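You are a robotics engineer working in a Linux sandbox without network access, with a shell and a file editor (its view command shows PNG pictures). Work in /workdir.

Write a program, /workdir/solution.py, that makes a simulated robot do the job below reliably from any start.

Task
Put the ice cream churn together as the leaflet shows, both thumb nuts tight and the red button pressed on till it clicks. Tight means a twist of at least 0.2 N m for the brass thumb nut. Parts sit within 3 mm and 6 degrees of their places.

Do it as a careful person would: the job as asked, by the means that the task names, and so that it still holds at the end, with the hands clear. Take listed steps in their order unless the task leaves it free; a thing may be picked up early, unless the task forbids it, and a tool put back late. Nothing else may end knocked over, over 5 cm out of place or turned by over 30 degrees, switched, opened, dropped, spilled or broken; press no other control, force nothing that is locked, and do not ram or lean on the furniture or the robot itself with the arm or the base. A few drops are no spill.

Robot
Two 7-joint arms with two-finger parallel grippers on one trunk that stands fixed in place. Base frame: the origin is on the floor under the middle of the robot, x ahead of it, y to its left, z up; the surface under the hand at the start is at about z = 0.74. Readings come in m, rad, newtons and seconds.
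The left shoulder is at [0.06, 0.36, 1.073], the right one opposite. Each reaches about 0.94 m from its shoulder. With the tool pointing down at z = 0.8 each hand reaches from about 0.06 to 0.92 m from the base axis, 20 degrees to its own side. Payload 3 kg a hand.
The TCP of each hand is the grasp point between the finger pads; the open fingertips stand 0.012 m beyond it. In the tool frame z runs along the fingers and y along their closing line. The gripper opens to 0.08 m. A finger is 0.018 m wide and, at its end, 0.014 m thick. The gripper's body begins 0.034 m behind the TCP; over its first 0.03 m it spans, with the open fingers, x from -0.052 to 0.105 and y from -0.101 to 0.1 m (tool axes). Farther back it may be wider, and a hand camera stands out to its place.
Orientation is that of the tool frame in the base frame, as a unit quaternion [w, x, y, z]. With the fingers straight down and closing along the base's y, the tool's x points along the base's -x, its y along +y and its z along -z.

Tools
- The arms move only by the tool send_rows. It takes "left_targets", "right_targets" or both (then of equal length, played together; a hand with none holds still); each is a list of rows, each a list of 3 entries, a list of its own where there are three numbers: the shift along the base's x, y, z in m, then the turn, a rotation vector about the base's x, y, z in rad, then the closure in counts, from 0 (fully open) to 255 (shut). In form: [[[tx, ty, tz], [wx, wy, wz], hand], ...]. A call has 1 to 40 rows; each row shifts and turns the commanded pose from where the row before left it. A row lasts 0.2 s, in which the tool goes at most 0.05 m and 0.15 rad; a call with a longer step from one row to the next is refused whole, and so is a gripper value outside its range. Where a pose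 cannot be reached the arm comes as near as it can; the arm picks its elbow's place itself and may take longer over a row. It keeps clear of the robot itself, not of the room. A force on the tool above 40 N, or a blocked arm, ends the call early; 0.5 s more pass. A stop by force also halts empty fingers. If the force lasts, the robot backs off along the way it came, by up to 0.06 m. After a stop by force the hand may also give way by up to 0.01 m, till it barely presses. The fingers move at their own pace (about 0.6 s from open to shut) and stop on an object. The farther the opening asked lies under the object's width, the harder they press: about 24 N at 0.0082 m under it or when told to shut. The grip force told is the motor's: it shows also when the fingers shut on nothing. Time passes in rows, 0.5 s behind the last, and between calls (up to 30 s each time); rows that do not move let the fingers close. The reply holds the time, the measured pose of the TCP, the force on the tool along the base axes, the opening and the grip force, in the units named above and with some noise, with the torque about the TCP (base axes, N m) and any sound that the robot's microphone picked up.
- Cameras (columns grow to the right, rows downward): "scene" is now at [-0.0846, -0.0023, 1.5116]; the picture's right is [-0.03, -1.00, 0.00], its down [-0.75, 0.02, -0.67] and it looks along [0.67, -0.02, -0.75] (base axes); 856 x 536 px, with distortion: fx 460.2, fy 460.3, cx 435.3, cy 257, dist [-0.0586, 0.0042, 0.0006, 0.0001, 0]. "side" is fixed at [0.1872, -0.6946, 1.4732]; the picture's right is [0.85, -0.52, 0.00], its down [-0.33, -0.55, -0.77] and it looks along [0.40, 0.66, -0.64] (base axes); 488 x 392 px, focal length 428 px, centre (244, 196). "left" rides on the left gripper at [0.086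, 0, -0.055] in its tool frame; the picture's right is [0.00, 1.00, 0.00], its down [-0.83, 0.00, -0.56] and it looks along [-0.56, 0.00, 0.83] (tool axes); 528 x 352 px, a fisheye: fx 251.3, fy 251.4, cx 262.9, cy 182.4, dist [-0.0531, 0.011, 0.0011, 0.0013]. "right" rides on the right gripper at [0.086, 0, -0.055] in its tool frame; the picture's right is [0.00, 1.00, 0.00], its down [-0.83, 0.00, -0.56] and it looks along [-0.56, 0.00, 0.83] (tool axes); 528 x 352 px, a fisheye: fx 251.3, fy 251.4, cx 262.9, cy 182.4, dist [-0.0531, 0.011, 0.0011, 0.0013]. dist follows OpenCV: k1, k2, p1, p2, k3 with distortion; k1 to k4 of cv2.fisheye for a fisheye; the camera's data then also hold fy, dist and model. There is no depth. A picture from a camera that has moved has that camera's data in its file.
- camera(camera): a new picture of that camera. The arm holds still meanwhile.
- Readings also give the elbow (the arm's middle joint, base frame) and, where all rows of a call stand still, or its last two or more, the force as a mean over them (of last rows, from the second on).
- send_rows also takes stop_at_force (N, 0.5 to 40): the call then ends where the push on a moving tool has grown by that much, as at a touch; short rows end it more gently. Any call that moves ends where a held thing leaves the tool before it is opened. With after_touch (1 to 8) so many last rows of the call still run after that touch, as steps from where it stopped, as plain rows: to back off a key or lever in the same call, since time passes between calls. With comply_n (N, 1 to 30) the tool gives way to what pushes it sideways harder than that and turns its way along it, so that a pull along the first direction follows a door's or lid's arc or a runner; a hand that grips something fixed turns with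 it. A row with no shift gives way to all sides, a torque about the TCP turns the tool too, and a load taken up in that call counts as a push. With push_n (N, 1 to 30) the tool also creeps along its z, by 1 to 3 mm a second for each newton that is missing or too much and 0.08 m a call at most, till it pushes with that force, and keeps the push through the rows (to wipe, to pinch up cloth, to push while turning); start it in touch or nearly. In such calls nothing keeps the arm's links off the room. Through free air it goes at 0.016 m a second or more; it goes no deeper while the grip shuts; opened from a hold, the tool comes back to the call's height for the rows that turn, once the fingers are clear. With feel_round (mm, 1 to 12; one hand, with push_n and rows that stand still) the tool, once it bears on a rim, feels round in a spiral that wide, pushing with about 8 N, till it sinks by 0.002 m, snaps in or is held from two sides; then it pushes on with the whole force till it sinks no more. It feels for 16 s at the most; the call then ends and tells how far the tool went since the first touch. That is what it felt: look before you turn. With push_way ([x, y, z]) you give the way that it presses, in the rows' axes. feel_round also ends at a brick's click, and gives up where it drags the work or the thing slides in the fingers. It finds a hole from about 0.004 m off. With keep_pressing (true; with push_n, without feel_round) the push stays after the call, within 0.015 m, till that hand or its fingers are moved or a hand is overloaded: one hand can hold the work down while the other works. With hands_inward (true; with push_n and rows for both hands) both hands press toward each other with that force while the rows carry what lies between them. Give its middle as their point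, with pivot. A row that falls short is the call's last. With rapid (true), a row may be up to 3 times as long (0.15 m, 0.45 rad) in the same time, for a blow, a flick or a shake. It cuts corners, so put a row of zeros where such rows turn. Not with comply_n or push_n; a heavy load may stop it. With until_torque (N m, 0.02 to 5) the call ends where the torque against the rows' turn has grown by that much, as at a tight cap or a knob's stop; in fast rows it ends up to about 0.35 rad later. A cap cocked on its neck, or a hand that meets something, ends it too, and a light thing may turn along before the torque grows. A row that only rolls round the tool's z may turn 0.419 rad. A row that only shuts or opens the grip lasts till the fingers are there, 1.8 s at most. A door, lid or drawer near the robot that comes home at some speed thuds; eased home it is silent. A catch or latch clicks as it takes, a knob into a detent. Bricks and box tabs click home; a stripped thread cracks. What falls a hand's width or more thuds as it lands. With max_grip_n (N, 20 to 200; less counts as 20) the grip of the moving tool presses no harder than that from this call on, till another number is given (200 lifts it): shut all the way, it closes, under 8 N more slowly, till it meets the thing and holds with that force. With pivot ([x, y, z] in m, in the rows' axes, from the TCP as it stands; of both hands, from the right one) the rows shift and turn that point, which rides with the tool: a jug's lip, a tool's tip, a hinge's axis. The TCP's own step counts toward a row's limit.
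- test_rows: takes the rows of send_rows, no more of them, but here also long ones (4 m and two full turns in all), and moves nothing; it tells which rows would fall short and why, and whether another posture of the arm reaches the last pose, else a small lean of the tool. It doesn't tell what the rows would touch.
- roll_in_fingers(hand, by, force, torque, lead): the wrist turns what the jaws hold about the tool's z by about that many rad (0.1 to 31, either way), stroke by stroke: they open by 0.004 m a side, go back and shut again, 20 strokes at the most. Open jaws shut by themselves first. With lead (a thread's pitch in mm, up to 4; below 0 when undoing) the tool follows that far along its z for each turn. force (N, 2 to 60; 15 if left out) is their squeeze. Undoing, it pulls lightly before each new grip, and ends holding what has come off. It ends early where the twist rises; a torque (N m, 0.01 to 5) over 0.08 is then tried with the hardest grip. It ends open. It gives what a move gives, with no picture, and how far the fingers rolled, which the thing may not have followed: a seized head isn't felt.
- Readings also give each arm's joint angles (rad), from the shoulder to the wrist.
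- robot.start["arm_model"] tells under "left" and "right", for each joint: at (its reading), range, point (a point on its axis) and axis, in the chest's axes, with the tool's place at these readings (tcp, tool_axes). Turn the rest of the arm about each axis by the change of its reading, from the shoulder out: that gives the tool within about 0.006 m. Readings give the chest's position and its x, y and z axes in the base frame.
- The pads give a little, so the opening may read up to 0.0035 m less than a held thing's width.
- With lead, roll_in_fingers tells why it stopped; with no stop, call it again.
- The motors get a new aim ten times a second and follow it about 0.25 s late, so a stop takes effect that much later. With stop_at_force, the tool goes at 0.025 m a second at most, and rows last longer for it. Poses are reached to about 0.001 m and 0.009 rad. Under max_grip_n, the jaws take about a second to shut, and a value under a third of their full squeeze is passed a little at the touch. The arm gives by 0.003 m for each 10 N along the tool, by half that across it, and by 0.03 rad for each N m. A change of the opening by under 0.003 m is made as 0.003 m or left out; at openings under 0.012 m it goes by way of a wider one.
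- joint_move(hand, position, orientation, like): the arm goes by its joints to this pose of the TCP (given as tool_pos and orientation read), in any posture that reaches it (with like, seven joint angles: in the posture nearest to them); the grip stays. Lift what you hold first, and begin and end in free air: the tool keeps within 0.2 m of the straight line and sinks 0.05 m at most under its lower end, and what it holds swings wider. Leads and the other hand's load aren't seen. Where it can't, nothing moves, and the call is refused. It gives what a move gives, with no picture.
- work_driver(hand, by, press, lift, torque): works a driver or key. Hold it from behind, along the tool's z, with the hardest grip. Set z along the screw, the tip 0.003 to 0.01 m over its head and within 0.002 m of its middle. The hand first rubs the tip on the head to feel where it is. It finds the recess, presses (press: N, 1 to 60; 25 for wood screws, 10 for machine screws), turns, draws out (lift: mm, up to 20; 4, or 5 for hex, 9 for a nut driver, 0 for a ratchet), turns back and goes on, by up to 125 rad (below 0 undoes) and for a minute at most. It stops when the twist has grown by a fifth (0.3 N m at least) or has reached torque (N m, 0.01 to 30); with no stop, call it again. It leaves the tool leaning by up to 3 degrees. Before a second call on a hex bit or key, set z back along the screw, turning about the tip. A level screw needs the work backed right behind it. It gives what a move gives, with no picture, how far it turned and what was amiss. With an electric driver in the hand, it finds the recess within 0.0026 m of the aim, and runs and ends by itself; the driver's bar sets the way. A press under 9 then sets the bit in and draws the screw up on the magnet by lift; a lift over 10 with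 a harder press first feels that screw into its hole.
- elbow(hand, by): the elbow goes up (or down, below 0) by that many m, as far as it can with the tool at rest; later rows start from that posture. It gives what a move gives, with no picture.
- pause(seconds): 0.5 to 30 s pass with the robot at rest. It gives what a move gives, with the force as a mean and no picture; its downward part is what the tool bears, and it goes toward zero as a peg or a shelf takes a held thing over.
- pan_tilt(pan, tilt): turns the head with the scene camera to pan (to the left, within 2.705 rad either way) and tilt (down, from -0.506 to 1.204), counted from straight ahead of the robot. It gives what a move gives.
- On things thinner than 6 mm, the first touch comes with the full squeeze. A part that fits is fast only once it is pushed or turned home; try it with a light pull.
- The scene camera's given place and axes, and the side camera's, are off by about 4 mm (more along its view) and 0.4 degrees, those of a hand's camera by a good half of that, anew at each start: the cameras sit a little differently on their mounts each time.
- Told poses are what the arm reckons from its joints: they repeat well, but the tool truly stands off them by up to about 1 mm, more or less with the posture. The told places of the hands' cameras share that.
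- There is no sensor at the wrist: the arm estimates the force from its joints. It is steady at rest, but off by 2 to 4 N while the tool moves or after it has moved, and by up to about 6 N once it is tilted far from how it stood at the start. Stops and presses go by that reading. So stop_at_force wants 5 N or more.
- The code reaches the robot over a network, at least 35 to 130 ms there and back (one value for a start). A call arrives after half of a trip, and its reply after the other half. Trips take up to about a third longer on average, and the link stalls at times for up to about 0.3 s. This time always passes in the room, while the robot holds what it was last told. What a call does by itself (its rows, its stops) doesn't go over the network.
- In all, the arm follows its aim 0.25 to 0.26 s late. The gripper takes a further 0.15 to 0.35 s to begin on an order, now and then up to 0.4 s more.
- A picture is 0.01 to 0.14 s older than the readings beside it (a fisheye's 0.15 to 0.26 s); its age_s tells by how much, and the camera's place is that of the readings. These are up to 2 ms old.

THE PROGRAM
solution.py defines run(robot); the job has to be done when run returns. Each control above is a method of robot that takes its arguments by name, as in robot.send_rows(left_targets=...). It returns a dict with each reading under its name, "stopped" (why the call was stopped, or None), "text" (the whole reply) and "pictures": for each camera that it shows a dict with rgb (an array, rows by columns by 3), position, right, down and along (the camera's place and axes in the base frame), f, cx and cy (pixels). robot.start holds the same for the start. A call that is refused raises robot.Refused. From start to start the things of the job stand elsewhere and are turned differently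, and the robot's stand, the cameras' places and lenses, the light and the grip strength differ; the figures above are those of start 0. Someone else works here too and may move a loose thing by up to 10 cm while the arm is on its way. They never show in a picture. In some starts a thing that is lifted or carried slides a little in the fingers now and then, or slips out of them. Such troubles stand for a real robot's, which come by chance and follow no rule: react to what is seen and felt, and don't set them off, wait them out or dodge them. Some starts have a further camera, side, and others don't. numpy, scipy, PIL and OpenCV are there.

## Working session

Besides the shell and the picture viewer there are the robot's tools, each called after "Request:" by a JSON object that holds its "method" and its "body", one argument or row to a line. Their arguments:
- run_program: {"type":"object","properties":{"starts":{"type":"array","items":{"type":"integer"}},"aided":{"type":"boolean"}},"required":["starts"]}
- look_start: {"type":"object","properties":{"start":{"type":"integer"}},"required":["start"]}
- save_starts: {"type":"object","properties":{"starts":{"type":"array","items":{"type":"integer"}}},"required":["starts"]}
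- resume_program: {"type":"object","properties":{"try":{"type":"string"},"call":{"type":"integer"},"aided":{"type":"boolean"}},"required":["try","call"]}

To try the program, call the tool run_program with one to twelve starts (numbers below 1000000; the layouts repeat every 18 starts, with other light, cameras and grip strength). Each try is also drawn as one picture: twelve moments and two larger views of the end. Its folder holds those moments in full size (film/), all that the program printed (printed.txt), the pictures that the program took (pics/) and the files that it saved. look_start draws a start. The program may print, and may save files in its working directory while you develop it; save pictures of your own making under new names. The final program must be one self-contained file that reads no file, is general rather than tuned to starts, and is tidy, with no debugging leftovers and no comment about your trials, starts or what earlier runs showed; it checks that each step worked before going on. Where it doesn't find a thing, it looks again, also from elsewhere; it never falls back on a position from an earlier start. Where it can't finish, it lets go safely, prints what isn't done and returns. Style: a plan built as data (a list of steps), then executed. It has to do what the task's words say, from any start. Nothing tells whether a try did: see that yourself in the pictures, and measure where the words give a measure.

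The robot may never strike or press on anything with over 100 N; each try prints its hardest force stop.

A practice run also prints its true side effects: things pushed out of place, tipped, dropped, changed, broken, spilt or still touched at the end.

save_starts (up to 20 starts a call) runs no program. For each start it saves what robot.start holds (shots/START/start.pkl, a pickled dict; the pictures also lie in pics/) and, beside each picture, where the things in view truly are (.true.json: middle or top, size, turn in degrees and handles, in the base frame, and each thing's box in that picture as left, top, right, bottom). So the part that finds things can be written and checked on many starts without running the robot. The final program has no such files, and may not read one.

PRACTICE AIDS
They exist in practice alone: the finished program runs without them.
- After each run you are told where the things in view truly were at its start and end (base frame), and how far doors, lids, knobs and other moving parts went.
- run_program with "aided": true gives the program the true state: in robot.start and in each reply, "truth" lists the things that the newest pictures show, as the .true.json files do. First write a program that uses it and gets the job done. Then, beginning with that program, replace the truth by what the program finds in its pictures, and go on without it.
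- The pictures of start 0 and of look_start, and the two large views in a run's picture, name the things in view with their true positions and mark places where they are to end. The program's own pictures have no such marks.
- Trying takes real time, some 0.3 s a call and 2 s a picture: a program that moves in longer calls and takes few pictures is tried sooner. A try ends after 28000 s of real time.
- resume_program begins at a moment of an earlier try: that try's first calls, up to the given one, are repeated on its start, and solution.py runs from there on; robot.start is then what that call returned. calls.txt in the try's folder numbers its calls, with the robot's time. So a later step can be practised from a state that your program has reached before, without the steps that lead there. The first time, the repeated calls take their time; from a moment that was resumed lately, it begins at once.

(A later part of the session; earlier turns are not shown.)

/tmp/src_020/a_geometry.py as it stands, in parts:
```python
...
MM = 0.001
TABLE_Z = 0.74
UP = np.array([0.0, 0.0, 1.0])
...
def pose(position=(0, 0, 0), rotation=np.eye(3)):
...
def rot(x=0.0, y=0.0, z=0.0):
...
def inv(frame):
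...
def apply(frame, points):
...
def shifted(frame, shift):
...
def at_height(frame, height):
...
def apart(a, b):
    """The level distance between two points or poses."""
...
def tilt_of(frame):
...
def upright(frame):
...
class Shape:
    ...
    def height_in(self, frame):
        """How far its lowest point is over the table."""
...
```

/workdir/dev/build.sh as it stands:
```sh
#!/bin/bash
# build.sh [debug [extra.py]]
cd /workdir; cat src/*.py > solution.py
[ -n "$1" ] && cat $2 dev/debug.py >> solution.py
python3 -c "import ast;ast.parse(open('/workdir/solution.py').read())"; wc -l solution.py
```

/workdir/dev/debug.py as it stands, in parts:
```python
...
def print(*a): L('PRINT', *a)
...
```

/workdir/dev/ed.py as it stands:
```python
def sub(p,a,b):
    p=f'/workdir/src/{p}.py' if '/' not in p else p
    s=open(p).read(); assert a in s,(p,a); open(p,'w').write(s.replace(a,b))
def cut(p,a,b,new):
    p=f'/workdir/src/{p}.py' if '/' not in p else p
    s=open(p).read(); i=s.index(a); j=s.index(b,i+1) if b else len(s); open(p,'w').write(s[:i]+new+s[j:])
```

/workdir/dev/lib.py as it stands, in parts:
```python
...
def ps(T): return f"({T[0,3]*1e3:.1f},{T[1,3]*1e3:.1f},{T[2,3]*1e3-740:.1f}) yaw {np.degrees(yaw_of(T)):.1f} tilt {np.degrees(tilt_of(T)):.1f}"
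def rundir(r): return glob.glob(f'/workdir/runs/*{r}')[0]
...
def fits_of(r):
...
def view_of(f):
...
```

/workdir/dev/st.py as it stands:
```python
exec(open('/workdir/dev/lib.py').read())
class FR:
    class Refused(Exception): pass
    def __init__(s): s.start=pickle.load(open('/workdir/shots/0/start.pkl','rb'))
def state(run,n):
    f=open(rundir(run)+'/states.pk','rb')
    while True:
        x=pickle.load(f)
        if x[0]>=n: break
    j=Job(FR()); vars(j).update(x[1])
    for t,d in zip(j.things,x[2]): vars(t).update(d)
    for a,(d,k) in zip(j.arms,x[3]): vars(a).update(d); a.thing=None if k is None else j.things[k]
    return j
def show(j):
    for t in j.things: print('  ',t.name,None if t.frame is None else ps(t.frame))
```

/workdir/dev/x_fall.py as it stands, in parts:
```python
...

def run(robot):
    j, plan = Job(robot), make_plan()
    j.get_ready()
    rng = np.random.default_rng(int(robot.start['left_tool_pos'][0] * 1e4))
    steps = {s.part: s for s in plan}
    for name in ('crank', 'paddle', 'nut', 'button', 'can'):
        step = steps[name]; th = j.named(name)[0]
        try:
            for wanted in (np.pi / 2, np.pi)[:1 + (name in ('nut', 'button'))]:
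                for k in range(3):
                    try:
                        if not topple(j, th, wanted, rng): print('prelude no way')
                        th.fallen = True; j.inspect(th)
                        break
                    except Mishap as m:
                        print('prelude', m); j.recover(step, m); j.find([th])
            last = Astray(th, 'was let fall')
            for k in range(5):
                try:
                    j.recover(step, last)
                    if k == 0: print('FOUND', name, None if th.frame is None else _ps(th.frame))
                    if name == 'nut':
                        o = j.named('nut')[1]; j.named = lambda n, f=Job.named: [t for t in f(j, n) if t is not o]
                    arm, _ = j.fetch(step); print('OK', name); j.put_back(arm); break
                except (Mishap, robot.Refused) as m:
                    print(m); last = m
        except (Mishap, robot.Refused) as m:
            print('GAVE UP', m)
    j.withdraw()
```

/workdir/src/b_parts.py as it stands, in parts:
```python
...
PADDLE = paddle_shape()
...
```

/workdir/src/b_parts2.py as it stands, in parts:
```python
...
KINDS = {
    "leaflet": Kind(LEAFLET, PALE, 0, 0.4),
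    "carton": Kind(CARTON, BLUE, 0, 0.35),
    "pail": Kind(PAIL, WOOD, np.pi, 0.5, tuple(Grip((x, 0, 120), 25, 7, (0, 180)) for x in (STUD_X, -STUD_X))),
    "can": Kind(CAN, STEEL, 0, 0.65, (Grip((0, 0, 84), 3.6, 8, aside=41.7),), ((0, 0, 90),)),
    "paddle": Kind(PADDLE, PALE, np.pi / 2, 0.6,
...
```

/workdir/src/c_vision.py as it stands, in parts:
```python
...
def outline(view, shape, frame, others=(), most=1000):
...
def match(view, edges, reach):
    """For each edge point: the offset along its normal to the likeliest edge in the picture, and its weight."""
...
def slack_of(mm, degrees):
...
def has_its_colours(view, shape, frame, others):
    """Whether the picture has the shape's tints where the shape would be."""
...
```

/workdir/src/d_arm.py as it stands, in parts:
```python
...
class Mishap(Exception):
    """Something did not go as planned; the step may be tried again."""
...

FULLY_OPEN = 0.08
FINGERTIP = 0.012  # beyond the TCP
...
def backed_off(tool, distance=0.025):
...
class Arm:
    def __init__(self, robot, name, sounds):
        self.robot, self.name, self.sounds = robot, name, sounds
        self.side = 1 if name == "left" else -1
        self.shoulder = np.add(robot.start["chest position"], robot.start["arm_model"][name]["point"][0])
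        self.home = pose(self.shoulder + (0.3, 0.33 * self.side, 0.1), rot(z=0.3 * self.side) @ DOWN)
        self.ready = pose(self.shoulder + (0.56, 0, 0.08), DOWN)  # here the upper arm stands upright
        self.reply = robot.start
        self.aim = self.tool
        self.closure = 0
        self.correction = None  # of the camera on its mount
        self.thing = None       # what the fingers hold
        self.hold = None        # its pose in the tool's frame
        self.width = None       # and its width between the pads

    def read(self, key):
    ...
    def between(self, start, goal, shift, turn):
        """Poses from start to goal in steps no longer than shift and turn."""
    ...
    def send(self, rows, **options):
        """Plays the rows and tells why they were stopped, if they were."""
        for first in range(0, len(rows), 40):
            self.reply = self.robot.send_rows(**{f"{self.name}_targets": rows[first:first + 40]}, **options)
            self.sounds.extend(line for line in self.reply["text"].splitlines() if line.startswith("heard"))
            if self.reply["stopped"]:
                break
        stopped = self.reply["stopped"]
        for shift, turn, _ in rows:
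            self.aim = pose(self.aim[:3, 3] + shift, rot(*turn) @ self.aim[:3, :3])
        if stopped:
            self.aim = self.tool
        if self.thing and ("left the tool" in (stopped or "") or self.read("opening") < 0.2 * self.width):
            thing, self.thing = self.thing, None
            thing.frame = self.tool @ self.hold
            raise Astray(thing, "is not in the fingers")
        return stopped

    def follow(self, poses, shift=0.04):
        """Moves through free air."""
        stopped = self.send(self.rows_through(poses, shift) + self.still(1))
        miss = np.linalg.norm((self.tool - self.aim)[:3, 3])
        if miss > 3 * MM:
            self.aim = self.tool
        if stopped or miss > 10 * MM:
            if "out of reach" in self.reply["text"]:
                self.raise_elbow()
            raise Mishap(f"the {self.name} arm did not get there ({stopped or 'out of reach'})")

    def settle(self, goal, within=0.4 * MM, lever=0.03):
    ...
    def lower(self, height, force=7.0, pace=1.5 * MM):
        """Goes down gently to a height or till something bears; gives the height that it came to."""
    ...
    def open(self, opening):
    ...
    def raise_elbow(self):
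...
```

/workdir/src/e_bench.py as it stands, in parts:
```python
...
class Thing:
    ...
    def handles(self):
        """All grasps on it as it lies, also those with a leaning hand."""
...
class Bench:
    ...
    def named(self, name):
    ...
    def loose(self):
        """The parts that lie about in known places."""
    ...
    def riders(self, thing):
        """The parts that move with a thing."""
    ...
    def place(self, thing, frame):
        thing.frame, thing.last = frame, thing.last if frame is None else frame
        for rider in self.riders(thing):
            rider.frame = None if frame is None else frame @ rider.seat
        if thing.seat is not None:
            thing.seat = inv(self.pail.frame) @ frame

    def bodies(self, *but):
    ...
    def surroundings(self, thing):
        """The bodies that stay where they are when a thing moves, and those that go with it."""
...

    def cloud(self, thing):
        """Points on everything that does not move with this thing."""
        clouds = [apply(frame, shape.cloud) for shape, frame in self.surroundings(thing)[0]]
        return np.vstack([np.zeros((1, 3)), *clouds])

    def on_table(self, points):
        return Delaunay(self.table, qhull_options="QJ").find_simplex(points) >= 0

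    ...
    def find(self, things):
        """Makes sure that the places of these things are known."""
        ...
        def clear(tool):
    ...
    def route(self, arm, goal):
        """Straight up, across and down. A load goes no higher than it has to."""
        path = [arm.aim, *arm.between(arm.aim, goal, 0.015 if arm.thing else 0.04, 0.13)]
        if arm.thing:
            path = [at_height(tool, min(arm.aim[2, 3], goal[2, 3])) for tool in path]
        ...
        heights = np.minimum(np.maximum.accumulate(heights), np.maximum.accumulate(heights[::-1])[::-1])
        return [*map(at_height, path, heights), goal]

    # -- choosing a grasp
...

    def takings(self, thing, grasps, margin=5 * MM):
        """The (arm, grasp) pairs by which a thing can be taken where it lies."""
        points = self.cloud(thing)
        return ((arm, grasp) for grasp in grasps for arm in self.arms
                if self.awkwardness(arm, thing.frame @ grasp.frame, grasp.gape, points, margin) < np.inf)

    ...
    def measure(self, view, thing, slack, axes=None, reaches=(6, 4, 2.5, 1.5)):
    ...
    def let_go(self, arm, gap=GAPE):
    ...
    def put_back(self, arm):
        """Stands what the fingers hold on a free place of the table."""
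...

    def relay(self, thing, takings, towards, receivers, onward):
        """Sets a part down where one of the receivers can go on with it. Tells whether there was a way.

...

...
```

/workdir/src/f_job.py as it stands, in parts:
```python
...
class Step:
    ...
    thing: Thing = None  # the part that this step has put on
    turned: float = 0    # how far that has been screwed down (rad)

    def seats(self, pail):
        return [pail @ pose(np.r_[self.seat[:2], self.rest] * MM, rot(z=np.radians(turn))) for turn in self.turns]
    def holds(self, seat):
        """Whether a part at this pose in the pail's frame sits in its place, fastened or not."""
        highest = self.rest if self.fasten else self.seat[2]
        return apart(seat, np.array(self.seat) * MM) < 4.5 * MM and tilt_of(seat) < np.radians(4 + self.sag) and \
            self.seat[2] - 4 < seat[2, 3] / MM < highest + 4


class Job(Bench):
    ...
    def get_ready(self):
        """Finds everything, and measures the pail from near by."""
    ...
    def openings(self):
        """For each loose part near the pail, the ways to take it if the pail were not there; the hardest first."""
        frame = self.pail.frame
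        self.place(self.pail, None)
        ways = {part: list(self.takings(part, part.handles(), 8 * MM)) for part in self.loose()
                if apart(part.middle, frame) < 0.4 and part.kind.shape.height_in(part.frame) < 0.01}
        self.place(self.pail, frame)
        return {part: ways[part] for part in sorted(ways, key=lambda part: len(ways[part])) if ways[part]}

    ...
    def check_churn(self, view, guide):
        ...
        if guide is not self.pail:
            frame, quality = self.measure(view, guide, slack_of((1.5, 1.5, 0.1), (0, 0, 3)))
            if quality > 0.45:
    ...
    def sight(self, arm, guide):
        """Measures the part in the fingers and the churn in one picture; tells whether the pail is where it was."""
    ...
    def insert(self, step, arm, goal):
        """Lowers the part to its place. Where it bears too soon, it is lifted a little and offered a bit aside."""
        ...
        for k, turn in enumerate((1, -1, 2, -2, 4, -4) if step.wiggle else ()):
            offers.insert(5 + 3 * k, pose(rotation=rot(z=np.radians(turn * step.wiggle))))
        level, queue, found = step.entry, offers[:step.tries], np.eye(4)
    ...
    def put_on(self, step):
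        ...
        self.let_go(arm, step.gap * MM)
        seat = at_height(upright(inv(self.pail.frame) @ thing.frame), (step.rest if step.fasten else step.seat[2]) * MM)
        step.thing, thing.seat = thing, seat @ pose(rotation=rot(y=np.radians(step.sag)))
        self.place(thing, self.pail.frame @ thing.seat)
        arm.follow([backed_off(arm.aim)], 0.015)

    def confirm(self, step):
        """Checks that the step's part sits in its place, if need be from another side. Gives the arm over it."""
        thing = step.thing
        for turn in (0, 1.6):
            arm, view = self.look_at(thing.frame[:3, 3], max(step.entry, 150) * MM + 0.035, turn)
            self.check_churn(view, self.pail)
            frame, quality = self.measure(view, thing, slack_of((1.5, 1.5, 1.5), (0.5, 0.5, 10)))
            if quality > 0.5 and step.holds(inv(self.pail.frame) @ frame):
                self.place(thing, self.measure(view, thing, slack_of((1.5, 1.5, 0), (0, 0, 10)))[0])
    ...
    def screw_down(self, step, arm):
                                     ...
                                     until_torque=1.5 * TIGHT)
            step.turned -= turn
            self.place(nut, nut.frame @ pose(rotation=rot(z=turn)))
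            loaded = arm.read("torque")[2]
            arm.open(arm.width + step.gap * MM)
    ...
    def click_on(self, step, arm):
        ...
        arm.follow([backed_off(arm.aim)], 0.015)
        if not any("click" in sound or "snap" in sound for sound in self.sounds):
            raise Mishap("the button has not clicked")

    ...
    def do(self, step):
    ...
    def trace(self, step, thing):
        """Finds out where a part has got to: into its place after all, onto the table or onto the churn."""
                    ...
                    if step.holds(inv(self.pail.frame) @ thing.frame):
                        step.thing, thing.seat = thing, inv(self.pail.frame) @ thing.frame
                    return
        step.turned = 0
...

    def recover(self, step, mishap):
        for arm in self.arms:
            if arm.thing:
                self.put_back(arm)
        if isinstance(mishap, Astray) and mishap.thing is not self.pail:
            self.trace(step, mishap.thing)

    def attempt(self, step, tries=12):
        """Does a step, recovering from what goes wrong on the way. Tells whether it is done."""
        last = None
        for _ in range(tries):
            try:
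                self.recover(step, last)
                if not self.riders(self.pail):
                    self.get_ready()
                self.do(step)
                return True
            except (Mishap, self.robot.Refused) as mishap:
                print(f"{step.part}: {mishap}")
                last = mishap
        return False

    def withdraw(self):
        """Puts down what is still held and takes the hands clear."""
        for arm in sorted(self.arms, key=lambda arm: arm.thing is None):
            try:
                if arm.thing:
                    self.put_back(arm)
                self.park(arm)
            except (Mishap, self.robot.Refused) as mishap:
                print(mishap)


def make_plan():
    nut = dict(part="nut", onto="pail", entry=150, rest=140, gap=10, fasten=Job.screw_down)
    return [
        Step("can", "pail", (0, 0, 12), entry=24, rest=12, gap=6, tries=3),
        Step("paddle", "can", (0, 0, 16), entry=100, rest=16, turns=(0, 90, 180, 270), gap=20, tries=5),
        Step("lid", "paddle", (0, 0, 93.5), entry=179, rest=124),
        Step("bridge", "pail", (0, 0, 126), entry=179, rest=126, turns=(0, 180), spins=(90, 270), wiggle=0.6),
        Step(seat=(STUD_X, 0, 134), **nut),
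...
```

```bash
cd /workdir && cat > /tmp/t_g.py <<'E'
exec(open('/workdir/dev/st.py').read())
import re
for run in ('025_start23','025_start32'):
    T={};n=0;cur=None;N=[];out=[]
    for l in open(rundir(run)+'/log.txt'):
        m=re.match(r'#(\d+)',l); n=int(m[1]) if m else n
        if 'TRUE paddle' in l: cur=l.strip()[12:]
        T[n]=cur
        if 'insert>sight>look' in l: N.append(n)
    F=fits_of(run); prev=None
    for n in N:
        j=state(run,n); a=next(a for a in j.arms if a.thing)
        if a.thing.name not in('crank','button'): continue
        v=view_of([f for f in F if f['n']==n][-1]); p=j.named('paddle')[0]
        if prev is not None: p.frame=prev
        fr,q=j.measure(v,p,slack_of((1.5,1.5,.1),(0,0,3))); prev=fr
        print(n,a.thing.name,len(outline(v,PADDLE,fr,j.bodies(p)).points),'%.2f'%q,ps(fr)[:-9],'| true',T[n],'| held',ps(a.thing.frame))
E
python3 /tmp/t_g.py; python3 dev/ov.py 3 025/23:428:170:90:360:280:2 025/23:434:170:90:360:280:2 025/23:489:170:90:360:280:2
```

```text
434 crank 37 0.84 (707.2,-139.2,16.0) yaw 64.1 | true (709,-138) z 16..179 yaw 68.0 tilt 0 | held (707.3,-140.4,173.4) yaw 64.2 tilt 0.2
442 crank 31 0.71 (707.3,-139.1,16.0) yaw 64.6 | true (709,-138) z 16..180 yaw 70.0 tilt 1 | held (706.3,-140.8,173.7) yaw 64.7 tilt 0.3
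448 crank 36 0.68 (707.2,-138.5,16.0) yaw 64.3 | true (709,-137) z 16..180 yaw 71.0 tilt 1 | held (706.8,-140.5,173.4) yaw 64.3 tilt 0.2
454 crank 32 0.72 (707.0,-139.2,16.0) yaw 65.1 | true (709,-138) z 16..180 yaw 71.0 tilt 1 | held (705.6,-141.6,174.0) yaw 64.6 tilt 0.3
463 crank 37 0.58 (707.2,-139.9,16.0) yaw 64.6 | true (709,-138) z 16..179 yaw 70.0 tilt 0 | held (707.1,-139.7,174.0) yaw 64.4 tilt 0.3
472 crank 37 0.73 (706.0,-140.3,16.0) yaw 64.3 | true (708,-140) z 15..180 yaw 70.0 tilt 1 | held (705.1,-142.9,174.2) yaw 64.4 tilt 0.4
480 crank 45 0.59 (705.6,-141.7,16.0) yaw 62.1 | true (708,-140) z 16..179 yaw 71.0 tilt 0 | held (705.4,-142.3,173.6) yaw 59.8 tilt 0.1
489 crank 36 0.73 (705.2,-141.4,16.0) yaw 62.0 | true (707,-140) z 16..179 yaw 72.0 tilt 0 | held (705.9,-142.7,174.3) yaw 64.7 tilt 0.0
497 crank 37 0.56 (705.9,-141.7,16.0) yaw 61.8 | true (707,-140) z 16..179 yaw 70.0 tilt 0 | held (704.7,-142.7,173.7) yaw 64.6 tilt 0.1
506 crank 44 0.86 (705.8,-142.2,16.0) yaw 64.4 | true (707,-140) z 16..179 yaw 71.0 tilt 0 | held (705.1,-142.5,173.4) yaw 69.5 tilt 0.1
512 crank 38 0.90 (705.2,-142.0,16.0) yaw 63.4 | true (707,-140) z 16..179 yaw 71.0 tilt 0 | held (706.3,-142.3,173.6) yaw 64.3 tilt 0.1
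517 crank 40 0.85 (705.0,-142.2,16.0) yaw 62.8 | true (707,-140) z 16..179 yaw 71.0 tilt 0 | held (704.7,-141.5,173.5) yaw 64.9 tilt 0.2
524 crank 36 0.86 (705.3,-142.3,16.0) yaw 65.6 | true (708,-140) z 16..179 yaw 71.0 tilt 0 | held (705.6,-142.8,173.5) yaw 54.6 tilt 0.4
529 crank 37 0.76 (705.4,-141.7,16.0) yaw 64.8 | true (708,-140) z 16..179 yaw 71.0 tilt 0 | held (705.9,-144.1,174.2) yaw 64.5 tilt 0.3
533 crank 32 0.67 (705.1,-142.0,16.0) yaw 64.2 | true (707,-141) z 16..180 yaw 70.0 tilt 1 | held (703.5,-144.3,174.1) yaw 64.6 tilt 0.2
539 crank 35 0.85 (705.0,-142.3,16.0) yaw 66.0 | true (706,-141) z 16..180 yaw 71.0 tilt 1 | held (703.9,-144.1,174.0) yaw 74.3 tilt 0.3
474 crank 67 0.94 (674.1,117.7,16.0) yaw -3.0 | true (675,114) z 16..179 yaw 86.0 tilt 0 | held (674.4,116.5,183.0) yaw -93.3 tilt 0.1
483 crank 45 0.95 (674.0,117.7,16.0) yaw -3.3 | true (675,115) z 16..179 yaw 86.0 tilt 0 | held (674.2,115.2,174.8) yaw -93.6 tilt 0.1
489 crank 46 0.94 (674.2,119.2,16.0) yaw -3.1 | true (675,115) z 16..179 yaw 86.0 tilt 0 | held (674.0,115.7,174.7) yaw -93.2 tilt 0.1
540 button 38 0.30 (674.4,118.8,16.0) yaw -3.1 | true (675,115) z 16..179 yaw 86.0 tilt 0 | held (675.4,114.9,182.9) yaw -4.2 tilt 0.1
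545 button 43 0.25 (674.2,118.6,16.0) yaw -3.3 | true (675,115) z 16..179 yaw 86.0 tilt 0 | held (676.9,115.4,182.9) yaw -3.7 tilt 0.2
```

View /workdir/view/a.png

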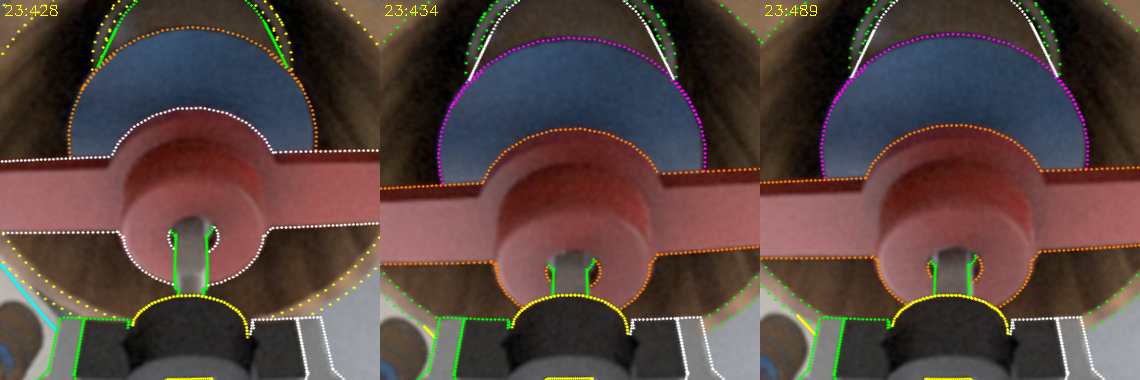

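```bash
cd /workdir && cat > /tmp/t_abs.py <<'E'
exec(open('/workdir/dev/st.py').read())
import collections
R=collections.defaultdict(list); plan=make_plan()
def test(j,v,th,step,fr):
    best=None
    for turn in (0,np.pi/8)[:1+(th.name=='nut')]:
        th.frame=fr@pose(rotation=rot(z=turn)); r=j.measure(v,th,slack_of((1.5,1.5,1.5),(.5,.5,10)))
        if best is None or r[1]>best[1]: best=r
    return best[1]*has_its_colours(v,th.kind.shape,best[0],j.bodies(th))*(abs(best[0][2,3]-fr[2,3])<.004)
for d in sorted(glob.glob('/workdir/runs/025_*')):
    run=os.path.basename(d)
    for f in fits_of(run):
        if f['who']=='confirm' and f['slack'][2]:
            j=state(run,f['n']); v=view_of(f)
            th=min(j.named(f['name']),key=lambda t:apart(t.frame,f['after']) if t.frame is not None else 0); keep=th.frame
            R[th.name,'there'].append(test(j,v,th,None,f['before']))
            R[th.name,'8 higher'].append(test(j,v,th,None,shifted(f['before'],-.008*UP))); th.frame=keep
            for s in plan:
                t=[t for t in j.named(s.part) if t.seat is None]
                fr=at_height(s.seats(j.pail.frame)[0],TABLE_Z+s.seat[2]*MM)
                if t and not any(o.frame is not None and apart(o.frame,fr)<.01 for o in j.named(s.part)) and t[0].frame is not None:
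                    R[s.part,'absent'].append(test(j,v,t[0],s,fr)); break
for k in sorted(R): print(k,len(R[k]),np.percentile(R[k],[0,10,50,90,100]))
E
python3 /tmp/t_abs.py
```

```text
('bridge', '8 higher') 12 [0. 0. 0. 0. 0.]
('bridge', 'absent') 12 [0. 0. 0. 0. 0.]
('bridge', 'there') 12 [0.9  0.91 0.94 0.95 0.97]
('button', '8 higher') 22 [0.   0.   0.   0.41 0.63]
('button', 'absent') 12 [0. 0. 0. 0. 0.]
('button', 'there') 22 [0.72 0.76 0.94 0.99 0.99]
('can', '8 higher') 12 [0. 0. 0. 0. 0.]
('can', 'there') 12 [0.77 0.77 0.79 0.84 0.88]
('crank', '8 higher') 12 [0.   0.   0.   0.27 0.32]
('crank', 'absent') 22 [0.   0.   0.   0.2  0.34]
('crank', 'there') 12 [0.49 0.57 0.76 0.85 0.95]
('lid', '8 higher') 12 [0. 0. 0. 0. 0.]
('lid', 'absent') 12 [0. 0. 0. 0. 0.]
('lid', 'there') 12 [0.89 0.89 0.94 0.97 0.98]
('nut', '8 higher') 47 [0.   0.   0.   0.1  0.31]
('nut', 'absent') 37 [0.   0.   0.   0.   0.72]
('nut', 'there') 47 [0.47 0.73 0.89 0.94 0.99]
('paddle', '8 higher') 12 [0.65 0.65 0.74 0.77 0.78]
('paddle', 'absent') 12 [0.04 0.05 0.13 0.18 0.21]
('paddle', 'there') 12 [0.87 0.88 0.89 0.91 0.93]
```

```bash
cd /workdir && rm -rf /tmp/src_025 && cp -r src /tmp/src_025 && python3 - <<'E'
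exec(open('dev/ed.py').read())
sub('d_arm','''FULLY_OPEN = 0.08''','''class Bump(Mishap):
    """An arm has met something where the way seemed free."""

    def __init__(self, arm, how):
        super().__init__(f"the {arm.name} arm has met something ({how})")
        self.arm = arm


FULLY_OPEN = 0.08''')
sub('d_arm','''        if stopped or miss > 10 * MM:
            if "out of reach" in self.reply["text"]:
                self.raise_elbow()
            raise Mishap(f"the {self.name} arm did not get there ({stopped or 'out of reach'})")
''','''        if stopped:
            self.bumps += 1
            raise Bump(self, stopped)
        if miss > 10 * MM:
            self.raise_elbow()
            raise Mishap(f"the {self.name} arm did not get there")
''')
sub('d_arm','''        self.closure = 0
''','''        self.closure = 0
        self.bumps = 0
''')
sub('e_bench','''        for rider in self.riders(thing):
            rider.frame = None if frame is None else frame @ rider.seat
''','''        for rider in self.riders(thing):
            rider.last = thing.last @ rider.seat
            rider.frame = None if frame is None else rider.last
''')
sub('e_bench','''        """Points on everything that does not move with this thing."""
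        clouds = [apply(frame, shape.cloud) for shape, frame in self.surroundings(thing)[0]]
        return np.vstack([np.zeros((1, 3)), *clouds])
''','''        """Points on everything that does not move with this thing; the churn counts even when it is out of sight."""
        bodies = self.surroundings(thing)[0]
        if thing is not self.pail and self.pail.frame is None and self.pail.last is not None:
            bodies += [(lost.kind.shape, lost.last) for lost in (self.pail, *self.riders(self.pail))]
        return np.vstack([np.zeros((1, 3)), *(apply(frame, shape.cloud) for shape, frame in bodies)])
''')
sub('f_job','''        frame = self.pail.frame
        self.place(self.pail, None)
''','''        frame = self.pail.frame
        self.place(self.pail, shifted(frame, -UP))
''')
sub('e_bench','''        return [*map(at_height, path, heights), goal]
''','''        path = list(map(at_height, path, heights))
        return path + arm.between(path[-1], goal, 0.015, 0.13)
''')
sub('e_bench','''"""Straight up, across and down. A load''','''"""Straight up, across and gently down. A load''')
sub('e_bench','''    def relay(self''','''    def ease_down(self, arm):
        """Lowers what the fingers hold till it bears on something, and lets it go."""
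        arm.lower(TABLE_Z + FINGERTIP)
        self.let_go(arm)

    def relay(self''')
sub('f_job','''    turned: float = 0    # how far that has been screwed down (rad)
''','''    turned: float = 0    # how far that has been screwed down (rad)
    fast: bool = False   # whether it can no longer be lifted off
''')
sub('f_job','''        highest = self.rest if self.fasten else self.seat[2]
        return apart(seat, np.array(self.seat) * MM) < 4.5 * MM and tilt_of(seat) < np.radians(4 + self.sag) and \\
            self.seat[2] - 4 < seat[2, 3] / MM < highest + 4
''','''        tilt = max(0.07, 4 * MM / KINDS[self.part].shape.radius) + np.radians(self.sag)
        return apart(seat, np.array(self.seat) * MM) < 4.5 * MM and tilt_of(seat) < tilt and \\
            self.seat[2] - 4 < seat[2, 3] / MM < self.loose_height + 4

    @property
    def loose_height(self):
        return self.rest if self.fasten else self.seat[2]
''')
sub('f_job','''        seat = at_height(upright(inv(self.pail.frame) @ thing.frame), (step.rest if step.fasten else step.seat[2]) * MM)
        step.thing, thing.seat = thing, seat @ pose(rotation=rot(y=np.radians(step.sag)))
        self.place(thing, self.pail.frame @ thing.seat)
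        arm.follow([backed_off(arm.aim)], 0.015)
''','''        self.count_in(step, thing)
        arm.follow([backed_off(arm.aim)], 0.015)

    def count_in(self, step, thing):
        """From now on the part counts as a piece of the churn, settled in its place."""
        seat = at_height(upright(inv(self.pail.frame) @ thing.frame), step.loose_height * MM)
        step.thing, thing.seat = thing, seat @ pose(rotation=rot(y=np.radians(step.sag)))
        self.place(thing, self.pail.frame @ thing.seat)
''')
sub('f_job','''        thing = step.thing
        for turn in (0, 1.6):''','''        thing, tilt = step.thing, 0.5 + step.sag / 2
        for turn in (0, 1.6):''')
sub('f_job','''slack_of((1.5, 1.5, 1.5), (0.5, 0.5, 10)))
            if quality > 0.5 and''','''slack_of((1.5, 1.5, 1.5), (tilt, tilt, 10)))
            if quality > 0.4 and''')
sub('f_job','slack_of((1.5, 1.5, 0.1), (0, 0, 3))','slack_of((1.5, 1.5, 0.1), (0, 0, 1))')
sub('f_job','offers.insert(5 + 3 * k,','offers.insert(3 + 2 * k,')
sub('f_job','''            step.turned -= turn
''','''            step.turned -= turn
            step.fast = step.turned > 2 * np.pi
''')
sub('f_job','''        if not any("click" in sound or "snap" in sound for sound in self.sounds):
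''','''        step.fast = any("click" in sound or "snap" in sound for sound in self.sounds)
        if not step.fast:
''')
sub('f_job','''                        step.thing, thing.seat = thing, inv(self.pail.frame) @ thing.frame
''','''                        self.count_in(step, thing)
''')
cut('f_job','    def recover(self','def make_plan','''    def recover(self, step, mishap):
        if isinstance(mishap, Bump):
            mishap.arm.follow([shifted(mishap.arm.aim, 0.08 * UP)], 0.01)
            doubted = [self.pail, *self.loose()]
            for thing in doubted:
                self.place(thing, None)
            self.find(doubted)
        for arm in self.arms:
            if arm.thing:
                self.find([self.pail])
                self.put_back(arm)
        if isinstance(mishap, Astray) and mishap.thing is not self.pail and not step.fast:
            self.find([self.pail])
            self.trace(step, mishap.thing)

    def attempt(self, step, tries=12):
        """Does a step, recovering from what goes wrong on the way. Tells whether it is done."""
        last = None
        for _ in range(tries):
            try:
                self.recover(step, last)
                if not self.riders(self.pail):
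                    self.get_ready()
                self.do(step)
                return True
            except (Mishap, self.robot.Refused) as mishap:
                print(f"{step.part}: {mishap}")
                last = mishap
            if sum(arm.bumps for arm in self.arms) > 3:
                break
        return False

    def withdraw(self):
        """Puts down what is still held and takes the hands clear."""
        for action, arm in itertools.product((self.put_back, self.ease_down, self.park), self.arms):
            try:
                if arm.thing or action == self.park:
                    action(arm)
            except (Mishap, self.robot.Refused) as mishap:
                print(mishap)


''')
E
cat dev/fake.py | head -40
```

```text
# smoke test: perfect kinematic robot that only has the start pictures
import sys,os,pickle,numpy as np
from scipy.spatial.transform import Rotation as Ro
os.makedirs('/tmp/fk',exist_ok=True); os.chdir('/tmp/fk')
class Fake:
    class Refused(Exception): pass
    def __init__(s,n): s.start=pickle.load(open(f'/workdir/shots/{n}/start.pkl','rb')); s.st=dict(s.start,text='')
    def send_rows(s,**k):
        for h in ('left','right'):
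            for d,w,g in k.get(h+'_targets',[]):
                assert np.linalg.norm(d)<=.05 and np.linalg.norm(w)<=.15,(d,w)
                s.st[h+'_tool_pos']=list(np.add(s.st[h+'_tool_pos'],d)); s.st[h+'_orientation']=list(np.roll((Ro.from_rotvec(w)*Ro.from_quat(np.roll(s.st[h+'_orientation'],-1))).as_quat(),1)); s.st[h+'_opening']=.08*(1-g/255)
        return dict(s.st)
    def camera(s,camera): return dict(text='',pictures={camera:s.start['pictures'][camera]})
    def __getattr__(s,n): return lambda **k:dict(s.st)
import runpy; runpy.run_path('/workdir/solution.py')['run'](Fake(int(sys.argv[1])))
```

```bash
cd /workdir && python3 - <<'E'
exec(open('dev/ed.py').read())
cut('e_bench','    def cloud(self','    def on_table','''    def cloud(self, *moving):
        """Points on everything that does not move with these things; the churn counts even when it is out of sight."""
        churn = [self.pail, *self.riders(self.pail)]
        moving = [*moving, *churn] if self.pail in moving else moving
        bodies = self.bodies(*moving)
        if self.pail.frame is None and self.pail.last is not None:
            bodies += [(thing.kind.shape, thing.last) for thing in churn if thing not in moving]
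        return np.vstack([np.zeros((1, 3)), *(apply(frame, shape.cloud) for shape, frame in bodies)])

''')
sub('e_bench','''    def takings(self, thing, grasps, margin=5 * MM):
        """The (arm, grasp) pairs by which a thing can be taken where it lies."""
        points = self.cloud(thing)
''','''    def takings(self, thing, grasps, margin=5 * MM, without=None):
        """The (arm, grasp) pairs by which a thing can be taken where it lies."""
        points = self.cloud(thing, without)
''')
cut('f_job','        frame = self.pail.frame\n        self.place(self.pail, shifted','        return {part: ways','''        ways = {part: list(self.takings(part, part.handles(), 8 * MM, without=self.pail)) for part in self.loose()
                if apart(part.middle, self.pail.frame) < 0.4 and part.kind.shape.height_in(part.frame) < 0.01}
''')
sub('/workdir/dev/x_fall.py','''                    if name == 'nut':
                        o = j.named('nut')[1]; j.named = lambda n, f=Job.named: [t for t in f(j, n) if t is not o]
''','')
sub('/workdir/dev/x_fall.py','''def run(robot):''','''Job.named = lambda j, n: Bench.named(j, n)[:1]
def run(robot):''')
sub('/workdir/dev/x_fall.py',"('crank', 'paddle', 'nut', 'button', 'can')","('nut', 'button', 'crank')")
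E
dev/build.sh debug dev/x_fall.py && timeout 100 python3 dev/fake.py 2 >/dev/null 2>&1; grep -E "PRINT|Error|END" /tmp/fk/log.txt | sort | uniq -c | head; timeout 200 python3 dev/t_plan.py up 12 14
```

```text
1785 solution.py
      1 PRINT FOUND button (460.1,-129.3,9.8) yaw 171.7 tilt 89.8
      1 PRINT FOUND nut (390.7,146.7,0.0) yaw 33.3 tilt 0.0
      2 PRINT prelude no way
      4 PRINT prelude the button did not come between the fingers
      3 PRINT prelude the crank did not come between the fingers
      3 PRINT prelude the nut did not come between the fingers
      4 PRINT the button did not come between the fingers
      1 PRINT the button does not lie as it did
      3 PRINT the nut is not where it was
      2 PRINT the nut is nowhere to be seen
12 paL slide40 caL| paL30 paL| liL| brR| nuL| nuR| crR crR| buR15 buR| 11s
13 paR slide72 caR| paL| liL| brR| nuR nuL| nuR| crR crR| buR| 13s
```

Request:
{"method": "run_program", "body": {
  "starts": [0,2,3,5,6,9,10,11],
  "aided": true
}}

```text
start 0: the program ran to its end; ended at 632 s after 294 calls; force stops 0; side effects: none; picture: runs/026_start0/film.png
truly, at the start (base frame, m): wooden churn pail middle [0.604, -0.009, 0.815], turned -93.0 degrees; churn can middle [0.448, 0.176, 0.784], turned -94.0 degrees; churn paddle middle [0.594, 0.167, 0.821], turned 4.0 degrees; blue can lid middle [0.662, 0.321, 0.754], turned 48.0 degrees; red churn bridge middle [0.555, -0.365, 0.753], turned 122.0 degrees; churn crank middle [0.419, -0.337, 0.762], turned 84.0 degrees; brass thumb nut middle [0.749, -0.109, 0.748], turned 43.0 degrees; brass thumb nut middle [0.602, -0.207, 0.748], turned -104.0 degrees; red crank button middle [0.469, 0.01, 0.748], turned -49.0 degrees; churn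 leaflet middle [0.901, 0.127, 0.873], turned -86.0 degrees
truly, at the end (base frame, m): wooden churn pail middle [0.609, -0.004, 0.815], turned -90.0 degrees; churn can middle [0.448, 0.176, 0.784], turned -94.0 degrees; churn paddle middle [0.594, 0.167, 0.821], turned 4.0 degrees; blue can lid middle [0.662, 0.321, 0.754], turned 48.0 degrees; red churn bridge middle [0.555, -0.365, 0.753], turned 122.0 degrees; churn crank middle [0.426, -0.352, 0.762], turned 44.0 degrees; brass thumb nut middle [0.749, -0.109, 0.748], turned 43.0 degrees; brass thumb nut middle [0.451, -0.176, 0.748], turned 37.0 degrees; red crank button middle [0.451, -0.076, 0.748], turned -64.0 degrees

start 2: the program ran to its end; ended at 434 s after 198 calls; force stops 0; side effects: none; picture: runs/026_start2/film.png
truly, at the start (base frame, m): wooden churn pail middle [0.566, 0.086, 0.815], turned -94.0 degrees; churn can middle [0.464, 0.297, 0.784], turned -48.0 degrees; churn paddle middle [0.667, 0.284, 0.821], turned -123.0 degrees; blue can lid middle [0.497, 0.525, 0.754], turned -145.0 degrees; red churn bridge middle [0.653, -0.288, 0.753], turned -18.0 degrees; churn crank middle [0.466, -0.355, 0.762], turned 54.0 degrees; brass thumb nut middle [0.674, -0.132, 0.748], turned -59.0 degrees; brass thumb nut middle [0.39, 0.148, 0.748], turned -142.0 degrees; red crank button middle [0.458, -0.126, 0.748], turned 89.0 degrees; churn leaflet middle [0.854, 0.147, 0.873], turned -93.0 degrees
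truly, at the end (base frame, m): wooden churn pail middle [0.566, 0.086, 0.815], turned -94.0 degrees; churn can middle [0.464, 0.297, 0.784], turned -48.0 degrees; churn paddle middle [0.667, 0.284, 0.821], turned -123.0 degrees; blue can lid middle [0.497, 0.525, 0.754], turned -145.0 degrees; red churn bridge middle [0.653, -0.288, 0.753], turned -18.0 degrees; churn crank middle [0.45, -0.349, 0.762], turned 24.0 degrees; brass thumb nut middle [0.674, -0.132, 0.748], turned -59.0 degrees; brass thumb nut middle [0.399, 0.151, 0.748], turned -157.0 degrees; red crank button middle [0.425, -0.124, 0.748], turned 157.0 degrees

start 3: the program ran to its end; ended at 990 s after 459 calls; force stops 1, the hardest at 40 N; side effects: none; picture: runs/026_start3/film.png
truly, at the start (base frame, m): wooden churn pail middle [0.69, 0.1, 0.815], turned -90.0 degrees; churn can middle [0.546, 0.522, 0.784], turned -152.0 degrees; churn paddle middle [0.692, 0.455, 0.821], turned 54.0 degrees; blue can lid middle [0.52, 0.175, 0.754], turned 105.0 degrees; red churn bridge middle [0.735, -0.109, 0.753], turned 23.0 degrees; churn crank middle [0.612, 0.302, 0.762], turned 86.0 degrees; brass thumb nut middle [0.817, 0.124, 0.748], turned 9.0 degrees; brass thumb nut middle [0.497, -0.217, 0.748], turned 109.0 degrees; red crank button middle [0.535, -0.123, 0.748], turned 52.0 degrees
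truly, at the end (base frame, m): wooden churn pail middle [0.654, 0.046, 0.815], turned -86.0 degrees; churn can middle [0.546, 0.522, 0.784], turned -152.0 degrees; churn paddle middle [0.692, 0.455, 0.821], turned 54.0 degrees; blue can lid middle [0.52, 0.175, 0.754], turned 105.0 degrees; red churn bridge middle [0.735, -0.109, 0.753], turned 23.0 degrees; churn crank middle [0.525, 0.301, 0.762], turned -42.0 degrees; brass thumb nut middle [0.817, 0.124, 0.748], turned 9.0 degrees; brass thumb nut middle [0.5, -0.2, 0.748], turned 133.0 degrees; red crank button middle [0.572, -0.125, 0.748], turned 160.0 degrees

start 5: the program ran to its end; ended at 902 s after 263 calls; force stops 0; side effects: none; picture: runs/026_start5/film.png
truly, at the start (base frame, m): wooden churn pail middle [0.73, -0.133, 0.815], turned 166.0 degrees; churn can middle [0.75, 0.32, 0.784], turned 53.0 degrees; churn paddle middle [0.712, 0.13, 0.821], turned 65.0 degrees; blue can lid middle [0.539, 0.245, 0.754], turned 172.0 degrees; red churn bridge middle [0.742, -0.4, 0.753], turned -115.0 degrees; churn crank middle [0.549, -0.127, 0.762], turned -103.0 degrees; brass thumb nut middle [0.57, 0.117, 0.748], turned -98.0 degrees; brass thumb nut middle [0.523, -0.255, 0.748], turned 45.0 degrees; red crank button middle [0.565, -0.003, 0.748], turned -84.0 degrees
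truly, at the end (base frame, m): wooden churn pail middle [0.712, -0.133, 0.815], turned 167.0 degrees; churn can middle [0.75, 0.32, 0.784], turned 53.0 degrees; churn paddle middle [0.712, 0.13, 0.821], turned 65.0 degrees; blue can lid middle [0.539, 0.245, 0.754], turned 172.0 degrees; red churn bridge middle [0.742, -0.4, 0.753], turned -115.0 degrees; churn crank middle [0.523, -0.174, 0.752], turned 140.0 degrees; brass thumb nut middle [0.57, 0.117, 0.748], turned -98.0 degrees; brass thumb nut middle [0.551, -0.275, 0.748], turned 67.0 degrees; red crank button middle [0.557, 0.031, 0.75], turned -150.0 degrees
truly, parts that move: pink box inner wall turns from 90 (shut) to 0 (open) degrees: 0 at the start, 0 to 0 on the way, 0 at the end

start 6: the program ran to its end; ended at 1042 s after 248 calls; force stops 0; side effects: none; picture: runs/026_start6/film.png
truly, at the start (base frame, m): wooden churn pail middle [0.665, 0.132, 0.815], turned 90.0 degrees; churn can middle [0.673, 0.334, 0.784], turned -14.0 degrees; churn paddle middle [0.82, 0.281, 0.821], turned -1.0 degrees; blue can lid middle [0.687, 0.537, 0.754], turned -128.0 degrees; red churn bridge middle [0.77, -0.06, 0.753], turned -1.0 degrees; churn crank middle [0.564, -0.172, 0.762], turned -86.0 degrees; brass thumb nut middle [0.76, -0.144, 0.748], turned -108.0 degrees; brass thumb nut middle [0.53, 0.032, 0.748], turned -137.0 degrees; red crank button middle [0.589, -0.281, 0.748], turned 169.0 degrees
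truly, at the end (base frame, m): wooden churn pail middle [0.665, 0.132, 0.815], turned 90.0 degrees; churn can middle [0.673, 0.334, 0.784], turned -14.0 degrees; churn paddle middle [0.82, 0.281, 0.821], turned -1.0 degrees; blue can lid middle [0.687, 0.537, 0.754], turned -128.0 degrees; red churn bridge middle [0.77, -0.06, 0.753], turned -1.0 degrees; churn crank middle [0.581, -0.181, 0.752], turned -131.0 degrees; brass thumb nut middle [0.76, -0.144, 0.748], turned -108.0 degrees; brass thumb nut middle [0.551, -0.048, 0.748], turned -160.0 degrees; red crank button middle [0.678, -0.2, 0.748], turned 106.0 degrees

start 9: the program ran to its end; ended at 456 s after 208 calls; force stops 0; side effects: none; picture: runs/026_start9/film.png
truly, at the start (base frame, m): wooden churn pail middle [0.617, 0.068, 0.815], turned -63.0 degrees; churn can middle [0.524, 0.287, 0.784], turned 84.0 degrees; churn paddle middle [0.429, 0.155, 0.821], turned -95.0 degrees; blue can lid middle [0.686, 0.48, 0.754], turned 4.0 degrees; red churn bridge middle [0.662, -0.289, 0.753], turned -4.0 degrees; churn crank middle [0.615, -0.142, 0.762], turned -31.0 degrees; brass thumb nut middle [0.513, -0.117, 0.748], turned 87.0 degrees; brass thumb nut middle [0.462, -0.327, 0.748], turned 89.0 degrees; red crank button middle [0.503, -0.173, 0.748], turned 56.0 degrees; churn leaflet middle [0.884, 0.151, 0.873], turned -80.0 degrees
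truly, at the end (base frame, m): wooden churn pail middle [0.617, 0.068, 0.815], turned -63.0 degrees; churn can middle [0.524, 0.287, 0.784], turned 84.0 degrees; churn paddle middle [0.429, 0.155, 0.821], turned -95.0 degrees; blue can lid middle [0.686, 0.48, 0.754], turned 4.0 degrees; red churn bridge middle [0.662, -0.289, 0.753], turned -4.0 degrees; churn crank middle [0.552, -0.149, 0.762], turned 37.0 degrees; brass thumb nut middle [0.451, -0.102, 0.748], turned 24.0 degrees; brass thumb nut middle [0.462, -0.327, 0.748], turned 89.0 degrees; red crank button middle [0.45, -0.198, 0.748], turned 52.0 degrees

start 10: the program ran to its end; ended at 439 s after 187 calls; force stops 0; side effects: none; picture: runs/026_start10/film.png
truly, at the start (base frame, m): wooden churn pail middle [0.661, 0.165, 0.815], turned -101.0 degrees; churn can middle [0.48, 0.099, 0.784], turned -117.0 degrees; churn paddle middle [0.739, 0.405, 0.821], turned 134.0 degrees; blue can lid middle [0.562, 0.446, 0.754], turned 78.0 degrees; red churn bridge middle [0.713, -0.129, 0.753], turned -83.0 degrees; churn crank middle [0.542, 0.334, 0.762], turned -172.0 degrees; brass thumb nut middle [0.792, -0.11, 0.748], turned -159.0 degrees; brass thumb nut middle [0.588, -0.026, 0.748], turned 131.0 degrees; red crank button middle [0.564, -0.151, 0.748], turned 49.0 degrees
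truly, at the end (base frame, m): wooden churn pail middle [0.661, 0.165, 0.815], turned -101.0 degrees; churn can middle [0.48, 0.099, 0.784], turned -117.0 degrees; churn paddle middle [0.739, 0.405, 0.821], turned 134.0 degrees; blue can lid middle [0.562, 0.446, 0.754], turned 78.0 degrees; red churn bridge middle [0.713, -0.129, 0.753], turned -83.0 degrees; churn crank middle [0.551, 0.324, 0.762], turned -112.0 degrees; brass thumb nut middle [0.792, -0.11, 0.748], turned -159.0 degrees; brass thumb nut middle [0.6, -0.078, 0.748], turned 86.0 degrees; red crank button middle [0.58, -0.144, 0.75], turned -124.0 degrees

start 11: the program ran to its end; ended at 644 s after 249 calls; force stops 0; side effects: none; picture: runs/026_start11/film.png
truly, at the start (base frame, m): wooden churn pail middle [0.526, 0.059, 0.815], turned -88.0 degrees; churn can middle [0.425, 0.28, 0.784], turned -164.0 degrees; churn paddle middle [0.622, 0.305, 0.821], turned 8.0 degrees; blue can lid middle [0.536, 0.5, 0.754], turned -121.0 degrees; red churn bridge middle [0.632, -0.253, 0.753], turned 14.0 degrees; churn crank middle [0.408, -0.151, 0.762], turned -8.0 degrees; brass thumb nut middle [0.652, 0.005, 0.748], turned -57.0 degrees; brass thumb nut middle [0.56, -0.117, 0.748], turned -178.0 degrees; red crank button middle [0.353, -0.05, 0.748], turned -39.0 degrees
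truly, at the end (base frame, m): wooden churn pail middle [0.526, 0.059, 0.815], turned -88.0 degrees; churn can middle [0.425, 0.28, 0.784], turned -164.0 degrees; churn paddle middle [0.622, 0.305, 0.821], turned 8.0 degrees; blue can lid middle [0.536, 0.5, 0.754], turned -121.0 degrees; red churn bridge middle [0.632, -0.253, 0.753], turned 14.0 degrees; churn crank middle [0.401, -0.151, 0.762], turned -63.0 degrees; brass thumb nut middle [0.652, 0.005, 0.748], turned -57.0 degrees; brass thumb nut middle [0.6, -0.144, 0.751], turned -93.0 degrees; red crank button middle [0.356, -0.059, 0.748], turned -177.0 degrees
```

```bash
cd /workdir; python3 dev/fl.py 026 | cut -c1-330; grep -h "passed its limit\|leant" runs/026_*/log.txt | cut -c1-250
```

```text
0: set x2@21; 
   nut true (599,-246) z0..16 t180 seen (600,-247) t179@52; set@73; is not in the fingers@94; set@124; OK; prelude no way@175; 
   button true (451,49) z-4..24 t88 seen (456,54) t91@181; set@203; OK; 
   crank true (433,-354) z-5..29 t86 seen (417,-320) t88@254; set@271; OK
2: set@22; prelude no way@27; 
   nut true (396,149) z-6..33 t90 seen (404,145) t89@31; set@48; OK; prelude no way@92; 
   button true (443,-131) z-4..24 t88 seen (438,-127) t90@96; set@113; OK; 
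   crank true (465,-341) z-5..29 t86 seen (437,-320) t87@158; set@175; OK
3: prelude is not in the fingers@37; prelude does not lie as it did@43; set@58; prelude does not lie as it did x3@69; 
   nut true (504,-203) z0..27 t90 seen (497,-199) t88@81; is not in the fingers@95; set@114; does not lie as it did@125; set@149; is not in the fingers@170; set x2@194; OK; prelude has moved@248; prelude is not in the fingers@263; prelude no way x2@266; 
   button true (610,-143) z-4..24 t88 seen (616,-143) t92@272; set@289; does not lie as it did x2@301; the right arm has met something (stopped in row 8 (right han@321; does not lie as it did x2@338; prelude is not in the fingers@357; set@374; 
   crank true (573,294) z-5..29 t86 seen (551,324) t87@381; set x3@397; OK
5: set x2@37; 
   nut true (552,-279) z0..16 t180 seen (550,-277) t179@70; does not lie as it did@78; set x2@98; OK; prelude no way@168; 
   button true (557,31) z-4..24 t88 seen (556,32) t0@172; does not lie as it did x5@177; set@218; 
   crank true (523,-174) z-5..29 t86 seen (559,-174) t88@225; is not where it was x5@230
6: set@20; prelude no way@25; 
   nut true (549,-27) z-5..32 t90 seen (540,-36) t89@29; set@47; OK; prelude no way@91; 
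   button true (683,-217) z0..16 t180 seen (683,-218) t0@95; does not lie as it did x2@100; set x2@122; does not lie as it did x3@150; set@175; 
   crank true (581,-181) z-5..29 t86 seen (582,-146) t89@182; is not where it was x5@190
9: prelude does not lie as it did@10; set@26; prelude no way@31; 
   nut true (465,-104) z-4..31 t90 seen -@35; set@56; OK; prelude no way@101; 
   button true (500,-178) z-4..24 t85 seen (492,-176) t90@105; set@122; OK; 
   crank true (602,-158) z-5..29 t86 seen (585,-123) t88@167; set@184; OK
10: set@21; prelude no way@26; 
   nut true (605,-77) z-1..28 t90 seen (597,-75) t90@30; set@47; OK; prelude does not lie as it did@93; prelude no way@93; 
   button true (580,-144) z-4..24 t88 seen (574,-139) t91@97; does not lie as it did x5@102; set@138; 
   crank true (550,325) z-5..29 t86 seen (546,289) t88@147; set@164; OK
11: set@26; prelude no way@31; 
   nut true (608,-157) z-4..31 t90 seen (598,-159) t89@35; set@51; is not where it was x3@56; is nowhere to be seen@123; is not where it was@128; set@144; prelude no way@149; 
   button true (356,-59) z0..16 t180 seen (357,-58) t0@153; does not lie as it did x5@160; set@202; 
   crank true (404,-155) z-5..29 t86 seen (422,-122) t88@209; set@226; OK
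#321  fetch>take>settle {right: 38} t=609.4 (572.6,-124.8,35.9) F[-1.0,-1.9,-0.7] Tz0.0 o=43.7 g=0.0 q7=0.5,0.8,-0.1,1.7,-0.0,1.2,0.0 stopped in row 8 (right hand): the force on the tool passed its limit at 40 N (the readings are from after the stop)
PRINT the right arm has met something (stopped in row 8 (right hand): the force on the tool passed its limit at 40 N (the readings are from after the stop); the commanded pose is now the measured one)
```

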